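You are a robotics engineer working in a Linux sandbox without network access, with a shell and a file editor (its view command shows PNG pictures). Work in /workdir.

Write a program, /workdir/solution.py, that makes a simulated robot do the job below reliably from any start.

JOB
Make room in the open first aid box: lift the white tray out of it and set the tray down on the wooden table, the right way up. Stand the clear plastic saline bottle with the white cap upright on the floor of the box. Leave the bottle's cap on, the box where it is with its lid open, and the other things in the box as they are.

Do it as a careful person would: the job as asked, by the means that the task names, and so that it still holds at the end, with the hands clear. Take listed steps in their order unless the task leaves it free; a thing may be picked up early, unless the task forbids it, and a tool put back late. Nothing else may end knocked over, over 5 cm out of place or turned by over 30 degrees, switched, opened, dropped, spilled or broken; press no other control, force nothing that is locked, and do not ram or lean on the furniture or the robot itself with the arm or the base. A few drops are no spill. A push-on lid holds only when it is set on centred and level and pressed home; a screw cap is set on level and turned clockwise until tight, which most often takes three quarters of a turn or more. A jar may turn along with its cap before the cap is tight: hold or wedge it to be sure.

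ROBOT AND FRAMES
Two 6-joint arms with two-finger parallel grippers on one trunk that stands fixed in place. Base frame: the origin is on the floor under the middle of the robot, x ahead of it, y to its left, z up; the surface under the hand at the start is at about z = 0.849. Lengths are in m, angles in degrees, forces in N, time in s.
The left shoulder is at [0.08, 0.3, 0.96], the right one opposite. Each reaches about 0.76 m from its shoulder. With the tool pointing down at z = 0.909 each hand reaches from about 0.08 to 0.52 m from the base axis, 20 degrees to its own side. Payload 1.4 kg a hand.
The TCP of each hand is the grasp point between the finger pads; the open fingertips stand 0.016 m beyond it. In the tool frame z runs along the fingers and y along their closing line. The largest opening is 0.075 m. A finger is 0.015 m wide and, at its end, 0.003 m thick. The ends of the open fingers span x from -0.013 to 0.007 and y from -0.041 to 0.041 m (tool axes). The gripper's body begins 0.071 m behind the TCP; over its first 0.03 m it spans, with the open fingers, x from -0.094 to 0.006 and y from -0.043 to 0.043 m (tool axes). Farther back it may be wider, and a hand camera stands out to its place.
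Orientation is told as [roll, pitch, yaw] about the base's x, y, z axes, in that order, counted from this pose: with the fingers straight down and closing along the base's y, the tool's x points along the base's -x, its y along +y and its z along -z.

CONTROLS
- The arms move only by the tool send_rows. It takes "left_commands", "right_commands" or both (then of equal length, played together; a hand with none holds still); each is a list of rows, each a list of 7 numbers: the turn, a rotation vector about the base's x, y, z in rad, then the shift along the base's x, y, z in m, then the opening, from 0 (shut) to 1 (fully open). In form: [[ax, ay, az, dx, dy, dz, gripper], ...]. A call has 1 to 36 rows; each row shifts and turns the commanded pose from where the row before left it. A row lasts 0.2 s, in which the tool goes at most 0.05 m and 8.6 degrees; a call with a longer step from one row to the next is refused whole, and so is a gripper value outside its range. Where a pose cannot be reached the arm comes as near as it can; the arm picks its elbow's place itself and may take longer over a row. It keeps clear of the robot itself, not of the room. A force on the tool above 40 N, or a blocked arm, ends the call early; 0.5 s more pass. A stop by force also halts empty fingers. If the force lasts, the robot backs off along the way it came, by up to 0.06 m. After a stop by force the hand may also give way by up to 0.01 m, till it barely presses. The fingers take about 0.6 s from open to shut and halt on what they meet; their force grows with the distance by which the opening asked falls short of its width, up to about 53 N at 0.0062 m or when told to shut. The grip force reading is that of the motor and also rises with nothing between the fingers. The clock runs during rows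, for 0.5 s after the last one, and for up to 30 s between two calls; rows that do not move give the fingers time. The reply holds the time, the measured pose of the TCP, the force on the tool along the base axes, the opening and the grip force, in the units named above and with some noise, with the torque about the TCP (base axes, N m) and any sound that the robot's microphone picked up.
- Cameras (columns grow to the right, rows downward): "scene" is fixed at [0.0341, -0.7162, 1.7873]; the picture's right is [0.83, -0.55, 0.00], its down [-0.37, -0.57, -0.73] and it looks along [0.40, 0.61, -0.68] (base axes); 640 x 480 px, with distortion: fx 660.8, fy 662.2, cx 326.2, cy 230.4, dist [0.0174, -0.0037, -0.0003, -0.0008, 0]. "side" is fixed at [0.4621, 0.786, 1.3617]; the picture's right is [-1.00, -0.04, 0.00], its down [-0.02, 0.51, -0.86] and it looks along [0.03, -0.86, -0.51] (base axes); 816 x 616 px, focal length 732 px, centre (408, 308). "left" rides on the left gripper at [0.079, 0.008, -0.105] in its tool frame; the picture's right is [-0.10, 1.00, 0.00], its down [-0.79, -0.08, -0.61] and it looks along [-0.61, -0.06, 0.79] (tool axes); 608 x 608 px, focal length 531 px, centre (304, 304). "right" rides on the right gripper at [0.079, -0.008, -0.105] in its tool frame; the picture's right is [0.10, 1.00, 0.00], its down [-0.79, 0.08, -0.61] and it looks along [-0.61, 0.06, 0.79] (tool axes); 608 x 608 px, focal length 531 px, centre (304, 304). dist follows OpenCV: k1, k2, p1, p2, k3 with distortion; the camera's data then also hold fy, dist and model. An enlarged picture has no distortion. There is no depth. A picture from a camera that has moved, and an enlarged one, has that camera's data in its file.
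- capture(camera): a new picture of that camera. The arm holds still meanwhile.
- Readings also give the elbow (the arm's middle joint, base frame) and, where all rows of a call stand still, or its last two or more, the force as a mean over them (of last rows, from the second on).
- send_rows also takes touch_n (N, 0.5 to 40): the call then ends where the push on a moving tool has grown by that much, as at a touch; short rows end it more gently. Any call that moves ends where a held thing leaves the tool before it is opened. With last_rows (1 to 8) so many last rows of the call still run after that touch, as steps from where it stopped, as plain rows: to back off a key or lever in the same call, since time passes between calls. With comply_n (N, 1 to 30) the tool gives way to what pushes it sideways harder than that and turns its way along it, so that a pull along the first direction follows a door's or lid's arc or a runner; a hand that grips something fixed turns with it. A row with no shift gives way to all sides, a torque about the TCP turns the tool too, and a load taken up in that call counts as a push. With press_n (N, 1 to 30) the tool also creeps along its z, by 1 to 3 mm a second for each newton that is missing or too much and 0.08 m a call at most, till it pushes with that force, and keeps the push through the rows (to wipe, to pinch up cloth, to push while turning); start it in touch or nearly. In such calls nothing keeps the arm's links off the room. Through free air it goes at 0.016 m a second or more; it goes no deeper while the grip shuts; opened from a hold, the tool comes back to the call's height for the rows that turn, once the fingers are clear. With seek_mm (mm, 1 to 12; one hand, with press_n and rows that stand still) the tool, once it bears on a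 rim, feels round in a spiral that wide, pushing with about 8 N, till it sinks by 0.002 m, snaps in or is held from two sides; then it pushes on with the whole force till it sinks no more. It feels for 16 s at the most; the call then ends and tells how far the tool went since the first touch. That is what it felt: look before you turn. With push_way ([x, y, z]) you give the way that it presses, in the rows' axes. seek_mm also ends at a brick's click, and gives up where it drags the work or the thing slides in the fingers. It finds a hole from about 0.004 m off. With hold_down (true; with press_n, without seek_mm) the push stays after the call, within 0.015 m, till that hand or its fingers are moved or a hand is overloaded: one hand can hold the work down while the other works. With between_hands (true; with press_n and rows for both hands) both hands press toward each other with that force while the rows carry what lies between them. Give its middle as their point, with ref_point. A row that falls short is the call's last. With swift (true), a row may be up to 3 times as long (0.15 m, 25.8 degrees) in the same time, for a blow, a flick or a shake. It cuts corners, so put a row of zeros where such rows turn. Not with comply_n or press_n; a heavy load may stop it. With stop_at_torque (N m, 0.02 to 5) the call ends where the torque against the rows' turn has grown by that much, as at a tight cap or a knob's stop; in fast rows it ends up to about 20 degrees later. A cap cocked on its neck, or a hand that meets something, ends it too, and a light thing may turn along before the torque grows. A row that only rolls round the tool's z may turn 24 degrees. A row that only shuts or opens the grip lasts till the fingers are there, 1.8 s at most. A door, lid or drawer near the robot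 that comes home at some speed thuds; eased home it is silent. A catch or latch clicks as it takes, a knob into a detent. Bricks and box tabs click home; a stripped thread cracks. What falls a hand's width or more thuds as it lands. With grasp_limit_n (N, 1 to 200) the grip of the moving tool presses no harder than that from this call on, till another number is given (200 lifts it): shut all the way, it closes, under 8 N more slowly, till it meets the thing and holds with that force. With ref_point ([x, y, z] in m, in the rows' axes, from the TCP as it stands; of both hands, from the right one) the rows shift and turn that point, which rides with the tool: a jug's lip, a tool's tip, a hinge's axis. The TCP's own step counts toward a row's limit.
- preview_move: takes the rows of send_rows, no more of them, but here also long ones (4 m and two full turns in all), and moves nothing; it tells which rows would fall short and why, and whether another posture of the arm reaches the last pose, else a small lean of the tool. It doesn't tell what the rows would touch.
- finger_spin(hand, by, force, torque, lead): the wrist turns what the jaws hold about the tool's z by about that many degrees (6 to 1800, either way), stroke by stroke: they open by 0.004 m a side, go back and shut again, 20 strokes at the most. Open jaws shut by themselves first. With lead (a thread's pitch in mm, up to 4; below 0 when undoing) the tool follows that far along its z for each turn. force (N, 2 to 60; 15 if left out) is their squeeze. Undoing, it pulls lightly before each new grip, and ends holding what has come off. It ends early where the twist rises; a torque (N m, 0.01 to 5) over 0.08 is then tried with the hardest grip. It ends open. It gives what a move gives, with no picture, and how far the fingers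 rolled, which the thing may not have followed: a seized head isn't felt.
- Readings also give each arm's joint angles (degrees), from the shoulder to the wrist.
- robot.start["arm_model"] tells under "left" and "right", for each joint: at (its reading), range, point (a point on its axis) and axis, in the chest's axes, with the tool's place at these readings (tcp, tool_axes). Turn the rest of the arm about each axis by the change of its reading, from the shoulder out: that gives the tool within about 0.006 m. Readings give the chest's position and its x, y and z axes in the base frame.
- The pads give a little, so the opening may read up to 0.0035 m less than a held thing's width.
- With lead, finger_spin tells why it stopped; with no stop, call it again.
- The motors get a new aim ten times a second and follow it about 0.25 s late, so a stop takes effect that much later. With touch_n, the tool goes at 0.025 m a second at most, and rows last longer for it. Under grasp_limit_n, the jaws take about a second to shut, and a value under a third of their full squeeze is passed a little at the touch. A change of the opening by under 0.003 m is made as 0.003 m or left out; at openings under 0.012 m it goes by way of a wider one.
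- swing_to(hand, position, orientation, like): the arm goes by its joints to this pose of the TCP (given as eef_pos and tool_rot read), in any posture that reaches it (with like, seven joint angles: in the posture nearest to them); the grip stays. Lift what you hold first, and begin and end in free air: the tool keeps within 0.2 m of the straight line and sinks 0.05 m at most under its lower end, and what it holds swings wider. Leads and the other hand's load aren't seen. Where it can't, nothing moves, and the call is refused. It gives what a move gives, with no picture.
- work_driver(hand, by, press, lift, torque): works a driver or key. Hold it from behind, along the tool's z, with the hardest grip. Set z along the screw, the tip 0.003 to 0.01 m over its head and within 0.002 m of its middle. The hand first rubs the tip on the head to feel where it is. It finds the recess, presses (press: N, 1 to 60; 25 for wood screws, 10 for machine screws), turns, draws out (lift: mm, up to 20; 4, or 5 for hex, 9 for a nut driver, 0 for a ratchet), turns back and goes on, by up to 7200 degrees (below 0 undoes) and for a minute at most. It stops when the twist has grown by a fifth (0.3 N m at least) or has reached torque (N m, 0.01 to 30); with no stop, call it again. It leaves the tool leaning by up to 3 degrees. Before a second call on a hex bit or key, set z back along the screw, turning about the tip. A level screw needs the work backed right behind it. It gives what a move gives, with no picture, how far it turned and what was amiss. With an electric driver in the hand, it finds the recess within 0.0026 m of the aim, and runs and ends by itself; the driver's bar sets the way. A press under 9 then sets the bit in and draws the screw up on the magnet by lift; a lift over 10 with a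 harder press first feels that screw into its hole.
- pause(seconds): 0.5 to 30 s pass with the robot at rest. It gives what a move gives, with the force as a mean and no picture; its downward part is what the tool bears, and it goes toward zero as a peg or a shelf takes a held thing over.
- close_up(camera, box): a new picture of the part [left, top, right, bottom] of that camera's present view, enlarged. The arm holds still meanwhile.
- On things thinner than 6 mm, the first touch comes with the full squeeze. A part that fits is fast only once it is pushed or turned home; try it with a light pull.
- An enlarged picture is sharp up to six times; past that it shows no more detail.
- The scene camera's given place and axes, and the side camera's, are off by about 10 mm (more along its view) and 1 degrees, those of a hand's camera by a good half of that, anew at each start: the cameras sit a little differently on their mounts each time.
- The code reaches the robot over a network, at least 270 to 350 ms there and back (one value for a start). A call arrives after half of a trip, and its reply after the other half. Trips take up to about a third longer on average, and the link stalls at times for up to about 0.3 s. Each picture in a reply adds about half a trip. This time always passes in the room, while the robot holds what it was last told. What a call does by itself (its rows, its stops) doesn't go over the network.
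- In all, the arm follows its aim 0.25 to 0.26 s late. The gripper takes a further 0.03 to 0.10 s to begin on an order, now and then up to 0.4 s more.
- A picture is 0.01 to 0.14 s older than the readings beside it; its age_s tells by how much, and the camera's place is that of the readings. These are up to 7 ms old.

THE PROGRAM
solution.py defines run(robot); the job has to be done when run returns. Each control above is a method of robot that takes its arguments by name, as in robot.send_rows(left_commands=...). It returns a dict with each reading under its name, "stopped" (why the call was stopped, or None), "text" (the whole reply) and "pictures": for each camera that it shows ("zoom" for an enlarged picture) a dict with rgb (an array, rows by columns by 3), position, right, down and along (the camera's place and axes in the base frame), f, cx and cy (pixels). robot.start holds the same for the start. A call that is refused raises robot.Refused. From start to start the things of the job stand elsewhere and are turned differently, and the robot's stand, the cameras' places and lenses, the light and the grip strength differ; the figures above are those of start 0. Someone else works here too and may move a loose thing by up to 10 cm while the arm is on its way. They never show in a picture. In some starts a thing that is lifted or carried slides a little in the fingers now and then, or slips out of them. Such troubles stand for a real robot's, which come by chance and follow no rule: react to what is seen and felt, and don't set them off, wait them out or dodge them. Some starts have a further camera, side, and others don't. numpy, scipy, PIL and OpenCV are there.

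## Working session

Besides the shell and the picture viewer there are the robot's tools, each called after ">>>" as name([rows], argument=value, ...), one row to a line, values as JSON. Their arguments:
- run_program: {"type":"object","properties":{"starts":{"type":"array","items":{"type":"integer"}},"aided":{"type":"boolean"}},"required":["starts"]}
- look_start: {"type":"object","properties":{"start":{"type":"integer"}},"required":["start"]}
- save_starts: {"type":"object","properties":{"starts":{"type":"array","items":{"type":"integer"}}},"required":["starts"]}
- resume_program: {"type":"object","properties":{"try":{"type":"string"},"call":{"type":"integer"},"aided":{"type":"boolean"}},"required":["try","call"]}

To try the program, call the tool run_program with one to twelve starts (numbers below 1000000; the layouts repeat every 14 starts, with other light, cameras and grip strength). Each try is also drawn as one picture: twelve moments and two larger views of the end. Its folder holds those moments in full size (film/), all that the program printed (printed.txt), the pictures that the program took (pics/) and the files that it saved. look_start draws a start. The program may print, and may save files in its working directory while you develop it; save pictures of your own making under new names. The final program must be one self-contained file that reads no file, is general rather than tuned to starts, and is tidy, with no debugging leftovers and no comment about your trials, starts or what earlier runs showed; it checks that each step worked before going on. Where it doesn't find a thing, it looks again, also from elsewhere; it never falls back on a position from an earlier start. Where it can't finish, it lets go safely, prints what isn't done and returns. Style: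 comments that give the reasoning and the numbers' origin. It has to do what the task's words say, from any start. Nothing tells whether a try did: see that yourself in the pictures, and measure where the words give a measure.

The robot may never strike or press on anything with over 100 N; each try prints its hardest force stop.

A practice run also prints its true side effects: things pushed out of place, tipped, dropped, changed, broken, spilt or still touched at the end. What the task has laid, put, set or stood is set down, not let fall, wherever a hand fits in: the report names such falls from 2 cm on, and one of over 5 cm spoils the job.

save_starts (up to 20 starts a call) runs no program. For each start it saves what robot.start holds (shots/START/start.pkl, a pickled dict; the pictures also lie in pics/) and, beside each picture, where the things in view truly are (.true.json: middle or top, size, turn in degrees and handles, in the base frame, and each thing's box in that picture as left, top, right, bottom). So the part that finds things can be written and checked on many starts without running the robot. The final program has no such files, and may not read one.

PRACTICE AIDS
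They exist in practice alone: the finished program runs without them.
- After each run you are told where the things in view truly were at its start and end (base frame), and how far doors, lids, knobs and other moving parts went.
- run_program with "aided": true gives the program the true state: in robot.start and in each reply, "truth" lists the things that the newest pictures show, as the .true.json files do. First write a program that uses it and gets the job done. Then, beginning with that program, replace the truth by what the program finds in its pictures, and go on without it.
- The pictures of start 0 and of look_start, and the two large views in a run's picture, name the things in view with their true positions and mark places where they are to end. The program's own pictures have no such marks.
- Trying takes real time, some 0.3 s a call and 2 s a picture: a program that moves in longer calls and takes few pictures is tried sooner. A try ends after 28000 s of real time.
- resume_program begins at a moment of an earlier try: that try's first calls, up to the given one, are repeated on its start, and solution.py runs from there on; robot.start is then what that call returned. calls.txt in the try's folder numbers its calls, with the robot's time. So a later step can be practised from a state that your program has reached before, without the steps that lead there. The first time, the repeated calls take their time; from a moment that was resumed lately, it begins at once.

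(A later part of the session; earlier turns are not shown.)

```bash
cd /workdir/dev && cat mk.sh && ./mk.sh final && cd /workdir && python -m py_compile solution.py && wc solution.py && grep -n -i -E "truth|inject|debug|DEV|open\(|pickle|imwrite|\.save" solution.py; diff dev/final_v1.py solution.py
```

```text
#!/bin/bash
# mk.sh [dev|noside|final] [things to drop on purpose]
cd /workdir/dev
cat src/*.py > ../solution.py
if [ "$1" != final ]; then
  if [ "$1" = noside ]; then echo "NOSIDE=True" >> ../solution.py; else echo "NOSIDE=False" >> ../solution.py; fi
  echo "INJECT='$2'.split()" >> ../solution.py
  cat devlog.py >> ../solution.py
fi
python3 -m py_compile ../solution.py && wc -l ../solution.py
2015 ../solution.py
  2015  12171 102169 solution.py
85:    """Covariance of a twist from the standard deviations of its turn and shift."""
752:        if solve(prior + leeway)[1] - solve(prior)[1] > 25:  # five standard deviations
1708c1708
<         ways = [(yaw, pose()) for yaw in range(-180, 180, 10)]
---
>         ways, far = [(yaw, pose()) for yaw in range(-180, 180, 10)], norm(points - near, axis=2)
1711a1712,1714
>             # It could topple off the table, so its own height from the edge is worth a longer way.
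>             inward = np.cumsum(np.maximum.accumulate(surface.bare), axis=0) * surface.cell
>             far -= 2 * np.minimum(inward, BOTTLE_HEIGHT)
1717,1718c1720
<             merit = (np.minimum(around, 0.028) - norm(points - near, axis=2) / 30
<                      - abs(yaw) / 20 * MM)
---
>             merit = np.minimum(around, 0.028) - far / 30 - abs(yaw) / 20 * MM
1951a1954
>                 self.body.park_free_hands()
```

```bash
cd /workdir && sed -n 1,420p solution.py
```

```text
"""Lift the tray out of the first aid box, then stand the saline bottle in the box.

There is no depth, the things are white or clear, and the fingers truly lie some degrees from
where they are read. So the program goes by the things' shapes:

- The edges of the box, the tray and the bottle are fitted to the pictures (Picture). One filter
  turns the fits into poses, and calibrates the cameras and the joints as it goes (World).
- The table and the box's floor count as free only where they have been seen bare (Space, Eyes).
- A hand, a grip and a place are chosen together, so that one grip serves both ends of a move
  (Planner). The tray is pinched by a wall; the bottle by its cap, which stands out of the box.
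- A thing is looked at before it is gripped, felt and seen in the fingers on its way, lowered
  till it rests, and seen at its place afterwards (Body, Job). After any trouble the next move is
  decided afresh from what is then seen, so what has been moved or has slipped is sought and
  taken up again.
"""
from collections import Counter, namedtuple
from contextlib import suppress
from copy import copy
from functools import cache, cached_property
from itertools import product

import cv2
import numpy as np
from numpy.linalg import inv, norm
from scipy import ndimage
from scipy.spatial.distance import cdist
from scipy.spatial.transform import Rotation

# ----------------------------------------------------------------------------
# Poses are 4 x 4 matrices, lengths are in m, angles in degrees unless they are
# rotation vectors.
# ----------------------------------------------------------------------------

MM = 0.001
UP = np.array([0.0, 0.0, 1.0])
TOOL_DOWN = np.diag([-1.0, 1.0, -1.0])  # the tool's axes at roll = pitch = yaw = 0


def rotation(vector):
    return cv2.Rodrigues(np.asarray(vector, float))[0]


def rotation_vector(matrix):
    return Rotation.from_matrix(matrix).as_rotvec()


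def turn(axis, degrees):
    return rotation(np.eye(3)["xyz".index(axis)] * np.radians(degrees))


def pose(axes=np.eye(3), at=(0, 0, 0)):
    result = np.eye(4)
    result[:3, :3], result[:3, 3] = axes, at
    return result


def carry(frame, points):
    """Points given in a frame, told in that frame's parent."""
    return np.asarray(points) @ frame[:3, :3].T + frame[:3, 3]


def shifted(frame, by):
    return pose(frame[:3, :3], frame[:3, 3] + by)


def twist(six):
    """The pose made of a rotation vector and a shift."""
    return pose(rotation(six[:3]), six[3:])


def untwist(frame):
    return np.r_[rotation_vector(frame[:3, :3]), frame[:3, 3]]


def step_between(a, b):
    """The turn and shift from pose a to pose b in base axes, as a row takes them."""
    return np.r_[rotation_vector(b[:3, :3] @ a[:3, :3].T), b[:3, 3] - a[:3, 3]]


def stepped(frame, step):
    return pose(rotation(step[:3]) @ frame[:3, :3], frame[:3, 3] + step[3:])


def spread(degrees, metres):
    """Covariance of a twist from the standard deviations of its turn and shift."""
    return np.diag(np.r_[np.radians(degrees) * np.ones(3), metres * np.ones(3)] ** 2)


def spread_about(pivot, covariance):
    """The covariance of a twist about a pivot, as that of a twist about the pivot's parent."""
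    axes = pivot[:3, :3]
    lever = np.block([[axes, 0 * axes], [np.cross(pivot[:3, 3], axes.T).T, axes]])
    return lever @ covariance @ lever.T


def heading(vector):
    return np.degrees(np.arctan2(vector[1], vector[0]))


def tilt_of(frame):
    return np.degrees(np.arccos(np.clip(frame[2, 2], -1, 1)))


def tool_axes(yaw, lean):
    """Fingers closing level, leaning from straight down toward the heading yaw."""
    return turn("z", yaw) @ turn("y", -lean) @ TOOL_DOWN


def hinge(axis, point, degrees):
    """A turn about an axis through a point."""
    axes = rotation(np.multiply(axis, np.radians(degrees)))
    return pose(axes, point - axes @ point)


def lean_of(grip):
    """The fingers' lean on a thing. A grip is the thing's pose in the tool's frame."""
    return heading((-grip[2, 2], -grip[0, 2]))


def pivoted(grip, degrees):
    """A pinch gives way most easily by turning between the pads, which adds to the lean."""
    return hinge((0, 1, 0), 5 * MM * UP, degrees) @ grip


# ----------------------------------------------------------------------------
# The things' shapes. Their dimensions (here in mm) are measured from pictures.
#
# Each frame has its origin in the middle of the thing's underside and z up. The
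# box's x points to the hinge; the tray's y points to its rounded end.
#
# An edge point is a row [point, tangent, signed]. A signed edge is brighter on
# the left of its tangent: faces that look up catch more light than walls do,
# and that tells apart the many parallel edges of white things.
# ----------------------------------------------------------------------------

BOX_EXTRA = 53.4    # each outline's half length is this much over its half width
BOX_BOW = 0.032     # the ends bow: the corners stand back by this part of the length
BOX_FLOOR, BOX_LEDGE, BOX_RIM = 3 * MM, 92 * MM, 123 * MM
TRAY_SEAT = 65      # from the box's middle to the seated tray's
TRAY_HEIGHT = 31 * MM
WALL_Y, DIVIDER_Y = -62.4 * MM, -26.2 * MM  # the tray's straight wall and its cross divider
BOTTLE_Z = np.array([3, 60, 72, 82, 92, 102, 110, 117, 121]) * MM
BOTTLE_R = np.array([24.3, 24.4, 23.9, 23.2, 21.7, 19.6, 16.2, 13.0, 12.0]) * MM
BOTTLE_RADIUS, BOTTLE_HEIGHT = 24.5 * MM, 141.5 * MM
CAP_RADIUS, CAP_FOOT = 14.3 * MM, 124.6 * MM
# A finger's outline as its hand's camera sees it, in tool axes, y from the pad.
FINGER = np.array([(6.4, 21.5, -47.8), (6.0, 7.0, -12.5), (5.9, 2.1, 15.1), (4.3, 0, 15.9),
                   (-7.9, 0, 15.3), (-33.4, 0.5, -17.4), (-60, 3.8, -38.8)])
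FULL_GAP = 0.075


def curve(corners, bright=0, spacing=6):
    """Edge points along a polyline in mm; bright is 1 for its left, -1 for its right."""
    corners = np.array(corners, float)
    run = np.r_[0, np.cumsum(norm(np.diff(corners, axis=0), axis=1))]
    count = int(run[-1] / spacing) + 1
    at = (np.arange(count) + 0.5) * run[-1] / count
    points, ahead = (np.stack([np.interp(s, run, c) for c in corners.T], 1)
                     for s in (at, at + 0.01))
    return np.c_[points * MM, (ahead - points) * 100 * (bright or 1), np.full(count, abs(bright))]


def box_ring(half_width, radius, z, bright=0, y=0):
    """One of the level outlines of the box or the tray, anticlockwise."""
    corners = []
    for k, signs in enumerate([(1, 1), (-1, 1), (-1, -1), (1, -1)]):
        angles = (k + np.linspace(0, 1, 12)) * np.pi / 2
        middle = np.array([half_width - radius, half_width + BOX_EXTRA - radius]) * signs
        corners += list(middle + radius * np.c_[np.cos(angles), np.sin(angles)])
    across, along = np.array(corners + corners[:1]).T
    along = along * (1 - BOX_BOW * (across / half_width) ** 2)
    return curve(np.c_[across, along + y, np.full(len(along), z)], bright)


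def tray_ring(half_width, radius, back, z, bright=0):
    """The tray fits the box's end, and is cut off by a straight wall."""
    ring = box_ring(half_width, radius, z, bright, -0.5 - TRAY_SEAT)
    return np.vstack([ring[ring[:, 1] > -back * MM],
                      curve([(-half_width, -back, z), (half_width, -back, z)], bright, 4.5)])


def circle(radius, z, spacing):
    angles = np.linspace(0, 2 * np.pi, 73)
    return curve(np.c_[radius * np.cos(angles), radius * np.sin(angles), np.full(73, z)],
                 spacing=spacing)


def ring_width(points):
    """Half width of the box's outline that passes through each point."""
    x, y = np.abs(points[..., 0]), np.abs(points[..., 1])
    core = 42 * MM  # half width less corner radius, about the same at every height
    y = y / (1 - BOX_BOW * np.minimum(x / 0.075, 1) ** 2) - BOX_EXTRA * MM
    return core + block_distance(np.stack([x, y], -1), [-core] * 2, [core] * 2)


def block_distance(points, low, high):
    """Signed distance from a block given by two opposite corners."""
    out = np.maximum(np.subtract(low, points), np.subtract(points, high))
    return norm(np.maximum(out, 0), axis=-1) + np.minimum(out.max(-1), 0)


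def facing(ring, eye):
    """How far the eye stands outside a ring's wall, per height above the ring."""
    sight = eye - ring[:, :3]
    return (sight[:, 0] * ring[:, 4] - sight[:, 1] * ring[:, 3]) / (np.abs(sight[:, 2]) + 1e-6)


def crossings(edges, eye, z):
    """Where the lines of sight to edge points pass a height."""
    points = edges[:, :3]
    return points + (eye - points) * (z - points[:, 2:]) / (eye[2] - points[:, 2:])


class Box:
    RIM_INSIDE = box_ring(76.1, 34, 120.8, -1)
    RIM_OUTSIDE, FLANGE = box_ring(83.1, 38, 122.7), box_ring(83.3, 38, 119.8)
    LEDGE = np.vstack([box_ring(68, 29, 91.6, -1), box_ring(73.4, 32.3, 92.3, 1)])
    FOOT = box_ring(65.3, 27.5, 1)
    MIDDLE, SIZE = (0, 0, 0.07), 0.16  # a ball that holds it
    POINTS = 400  # edge points in a full view, about

    @classmethod
    def edges(cls, eye):
        # The outline against the background is the rim's far side, the flange where
        # it is seen edge-on, and the near part of the foot that the flange leaves free.
        outline = np.vstack([cls.RIM_OUTSIDE[facing(cls.RIM_OUTSIDE, eye) < -0.4],
                             cls.FLANGE[np.abs(facing(cls.FLANGE, eye) + 0.05) < 0.15]])
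        hinges = (outline[:, 0] > 0) & (np.abs(np.abs(outline[:, 1]) - 0.067) < 0.03)
        ledge = ring_width(crossings(cls.LEDGE, eye, BOX_RIM)) < 0.073
        foot = (facing(cls.FOOT, eye) > 0.15) & (ring_width(crossings(cls.FOOT, eye, 0.11)) > 0.088)
        return np.vstack([cls.RIM_INSIDE, outline[~hinges], cls.LEDGE[ledge], cls.FOOT[foot]])

    @staticmethod
    def distance(points):
        """From the walls: the part below the ledge, and the part above with the flange."""
        section = np.stack([ring_width(points), points[..., 2]], -1)
        return np.minimum(block_distance(section, (0.063, 0), (0.070, BOX_LEDGE)),
                          block_distance(section, (0.075, BOX_LEDGE), (0.086, BOX_RIM)))

    @staticmethod
    def fittings_distance(points):
        """From the contents, which end below the ledge, and from the lid with its latch."""
        contents = np.maximum(ring_width(points) - 0.066, points[..., 2] - 0.08)
        lid = (points - (0.094, 0, BOX_RIM)) @ turn("y", 25)  # it stands open by 115 degrees
        return np.min([contents, block_distance(lid, (-0.006, -0.14, 0), (0.04, 0.14, 0.185)),
                       block_distance(lid, (-0.035, -0.04, 0.16), (0, 0.04, 0.185))], axis=0)


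class Tray:
    # The walls' tops are bright strips 2 mm wide: an edge for either side.
    OUTER, INNER = (tray_ring(72.3 + s, 32.2 + s, 62.4 + s, 30.7, s) for s in (1, -1))
    DIVIDERS = np.vstack([curve(line, s, 4.5) for s in (1, -1) for line in (
        [(-70, DIVIDER_Y / MM - s, 28.3), (70, DIVIDER_Y / MM - s, 28.3)],
        [(s, -23, 26.4), (s, 59, 26.4)])])
    FOOT = tray_ring(70.6, 31.5, 60.8, 0.7)
    CORNERS = np.vstack([curve([(70.6 * s, -60.8, 1), (73.3 * s, -63.4, 30)], spacing=4)
                         for s in (1, -1)])
    MIDDLE, SIZE, POINTS = (0, 0, 0.015), 0.1, 330

    @classmethod
    def edges(cls, eye):
        corners = cls.CORNERS[(eye[0] / cls.CORNERS[:, 0] > 1) | (eye[1] < WALL_Y)]
        dividers = cls.DIVIDERS[cls.plan_distance(crossings(cls.DIVIDERS, eye, TRAY_HEIGHT)) < 0]
        near_top, foot = (ring[facing(ring, eye) > 0.25] for ring in (cls.OUTER, cls.FOOT))
        edges = np.vstack([cls.OUTER, cls.INNER, dividers, corners, foot])
        if norm(eye) > 0.22:
            return edges
        # The camera of the hand that takes it sees the tops so flat that they are hardly
        # brighter, and the near wall so large that it needs more points.
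        near = np.vstack([near_top, foot, corners])
        edges[::3, 6] = edges[1::3, 6] = near[:, 6] = 0
        more = [np.c_[near[:, :3] + by * near[:, 3:6], near[:, 3:]] for by in (-1.5 * MM, 1.5 * MM)]
        return np.vstack([edges if eye[2] > TRAY_HEIGHT + 3 * MM else near, *more])

    @staticmethod
    def plan_distance(points):
        return np.maximum(ring_width(points + (0, TRAY_SEAT * MM, 0)) - 0.0745,
                          WALL_Y - MM - points[..., 1])

    @classmethod
    def distance(cls, points):
        section = np.stack([cls.plan_distance(points), points[..., 2]], -1)
        return block_distance(section, (-1, 0), (0, TRAY_HEIGHT))


class Bottle:
    CAP_TOP = circle(14.1, 141, 2.5)
    # The cap's lower edge, the label's upper edge and the foot.
    HOOPS = np.vstack([circle(14.3, 124.6, 2.5), circle(24.4, 58.4, 5), circle(24, 2.9, 4)])
    MIDDLE, SIZE, POINTS = (0, 0, 0.07), 0.08, 200

    @classmethod
    def edges(cls, eye):
        z = np.r_[np.arange(6, 119, 2.5), np.arange(126, 141, 1.5)] * MM
        body = z < CAP_FOOT
        radius = np.where(body, np.interp(z, BOTTLE_Z, BOTTLE_R), CAP_RADIUS)
        slope = body * (np.interp(z + MM, BOTTLE_Z, BOTTLE_R) - radius) / MM
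        # The outline runs where the line of sight grazes the surface of revolution.
        grazing = (radius + slope * (eye[2] - z)) / np.hypot(*eye[:2])
        parts = [cls.CAP_TOP[(facing(cls.CAP_TOP, eye) > 0) | (eye[2] > BOTTLE_HEIGHT)],
                 cls.HOOPS[facing(cls.HOOPS, eye) > 0]]
        for side in (1, -1):
            angle = np.arctan2(eye[1], eye[0]) + side * np.arccos(np.clip(grazing, -1, 1))
            outward = np.c_[np.cos(angle), np.sin(angle)]
            outline = np.c_[outward * radius[:, None], z, outward * slope[:, None],
                            np.ones(len(z)), np.zeros(len(z))]
            parts.append(outline[np.abs(grazing) < 0.95])
        return np.vstack(parts)

    @staticmethod
    def distance(points):
        z = points[..., 2]
        radius = np.maximum(np.interp(z, BOTTLE_Z, BOTTLE_R), CAP_RADIUS)
        section = np.stack([norm(points[..., :2], axis=-1) - radius, z], -1)
        return block_distance(section, (-1, 0), (0, BOTTLE_HEIGHT))


SHAPES = {"box": Box, "tray": Tray, "bottle": Bottle}


def plain_edges(name, eye):
    """A thing's edges but those seen end-on: their points crowd together and match anything."""
    edges = SHAPES[name].edges(eye)
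    sight = edges[:, :3] - eye
    return edges[norm(np.cross(sight, edges[:, 3:6]), axis=1) > 0.22 * norm(sight, axis=1)]


def finger_edges(gap):
    """Both fingers' outlines; they are darker than whatever lies behind them."""
    return np.vstack([curve((FINGER + (0, gap / MM / 2, 0)) * (1, side, 1), -side, 2)
                      for side in (1, -1)])


def balls_along(corners, radius, spacing):
    """Balls [centre, radius] in m, strung along a polyline in mm."""
    centres = np.vstack([curve(corners, spacing=spacing)[:, :3], np.array(corners) * MM])
    return np.c_[centres, np.full(len(centres), radius * MM)]


def carry_balls(frame, balls):
    return np.c_[carry(frame, balls[:, :3]), balls[:, 3]]


# What a carried thing takes up, for planning the way.
LOAD_BALLS = {
    "tray": balls_along([(-60, -50, 15), (60, -50, 15), (60, 45, 15), (-60, 45, 15),
                         (-60, -50, 15), (60, 45, 15)], 17, 14),
    "bottle": np.vstack([balls_along([(0, 0, 24), (0, 0, 100)], 25, 15),
                         balls_along(circle(24, 0, 14)[:, :3] / MM, 0, 20)])}


# ----------------------------------------------------------------------------
# Pictures, and fitting a thing's edges to them.
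# ----------------------------------------------------------------------------

class Picture:
    """A picture with its lens."""

    DIRECTIONS = 16  # edge directions told apart in the coarse search

    def __init__(self, camera, data):
        self.camera, self.rgb = camera, np.asarray(data["rgb"])
        self.focal = np.array([data["f"], data.get("fy", data["f"])])
        self.centre = np.array([data["cx"], data["cy"]]) - 0.5  # pixel centres
        self.distortion = data.get("dist")
        self.size = np.array(self.rgb.shape[1::-1])
        # Logarithms make contrast independent of exposure and colour cast; the
        # offset keeps the grain of dark areas from passing for edges.
        smooth = cv2.GaussianBlur(self.rgb.astype(np.float32), (0, 0), 0.7) + 15
        red, green, blue = np.log(smooth).transpose(2, 0, 1)
        yellow = cv2.GaussianBlur((red + green) / 2 - blue, (0, 0), 0.7)
        planes = np.dstack([np.log(smooth.mean(2)), 0.7 * yellow])
        self.slopes = np.dstack([cv2.Sobel(planes, -1, 1, 0, scale=1 / 8),
                                 cv2.Sobel(planes, -1, 0, 1, scale=1 / 8)])

    def halved(self):
        """The same view with half the pixels each way."""
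        (f, fy), (cx, cy) = self.focal / 2, (self.centre + 0.5) / 2
        rgb = cv2.resize(self.rgb, None, fx=0.5, fy=0.5, interpolation=cv2.INTER_AREA)
        return Picture(self.camera, dict(rgb=rgb, f=f, fy=fy, cx=cx, cy=cy, dist=self.distortion))

    def project(self, points):
        """Pixels of points given in the camera's frame."""
        depth = np.maximum(points[..., 2], 0.005)
        x, y = points[..., 0] / depth, points[..., 1] / depth
        if self.distortion is not None:
            k1, k2, p1, p2, k3 = self.distortion
            r2 = np.minimum(x * x + y * y, 1.0)  # the polynomial holds in view only
            radial = 1 + r2 * (k1 + r2 * (k2 + r2 * k3)) + 2 * (p1 * y + p2 * x)
            x, y = x * radial + p2 * r2, y * radial + p1 * r2
        return np.stack([x, y], -1) * self.focal + self.centre

    def contains(self, pixels):
        return np.all((pixels > 2) & (pixels < self.size - 3), axis=-1)

    def outline(self, frame, edges):
        """Pixels of edge points, and the normals that point to their left."""
        pixels = self.project(carry(frame, edges[:, :3]))
        along = self.project(carry(frame, edges[:, :3] + 1e-4 * edges[:, 3:6])) - pixels
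        along /= norm(along, axis=1, keepdims=True) + 1e-12
        return pixels, along[:, ::-1] * [1, -1]

    @staticmethod
    def edge_strength(slopes, nx, ny, signed):
        """0 to 1: how clearly the slopes show an edge with this normal."""
        across = slopes[..., :2] * nx + slopes[..., 2:] * ny
        along = slopes[..., :2] * ny - slopes[..., 2:] * nx
        # Slope along the edge counts against it, which silences grain and clutter.
        brighter = across[..., 0] - 1.5 * np.abs(along[..., 0])
        different = (np.hypot(across[..., 0], across[..., 1])
                     - 1.5 * np.hypot(along[..., 0], along[..., 1]))
        slope = np.maximum(np.where(signed, brighter, different), 0)
        return slope / (slope + 0.03)  # white on white has about 3 % a pixel

    def profiles(self, pixels, normals, edges, offsets):
        """Edge strength at the offsets along each point's normal."""
        places = pixels[:, None] + offsets[:, None] * normals[:, None]
        slopes = cv2.remap(self.slopes, places.astype(np.float32), None, cv2.INTER_LINEAR)
        return self.edge_strength(slopes, normals[:, None, :1], normals[:, None, 1:],
                                  edges[:, 6:] > 0)
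```

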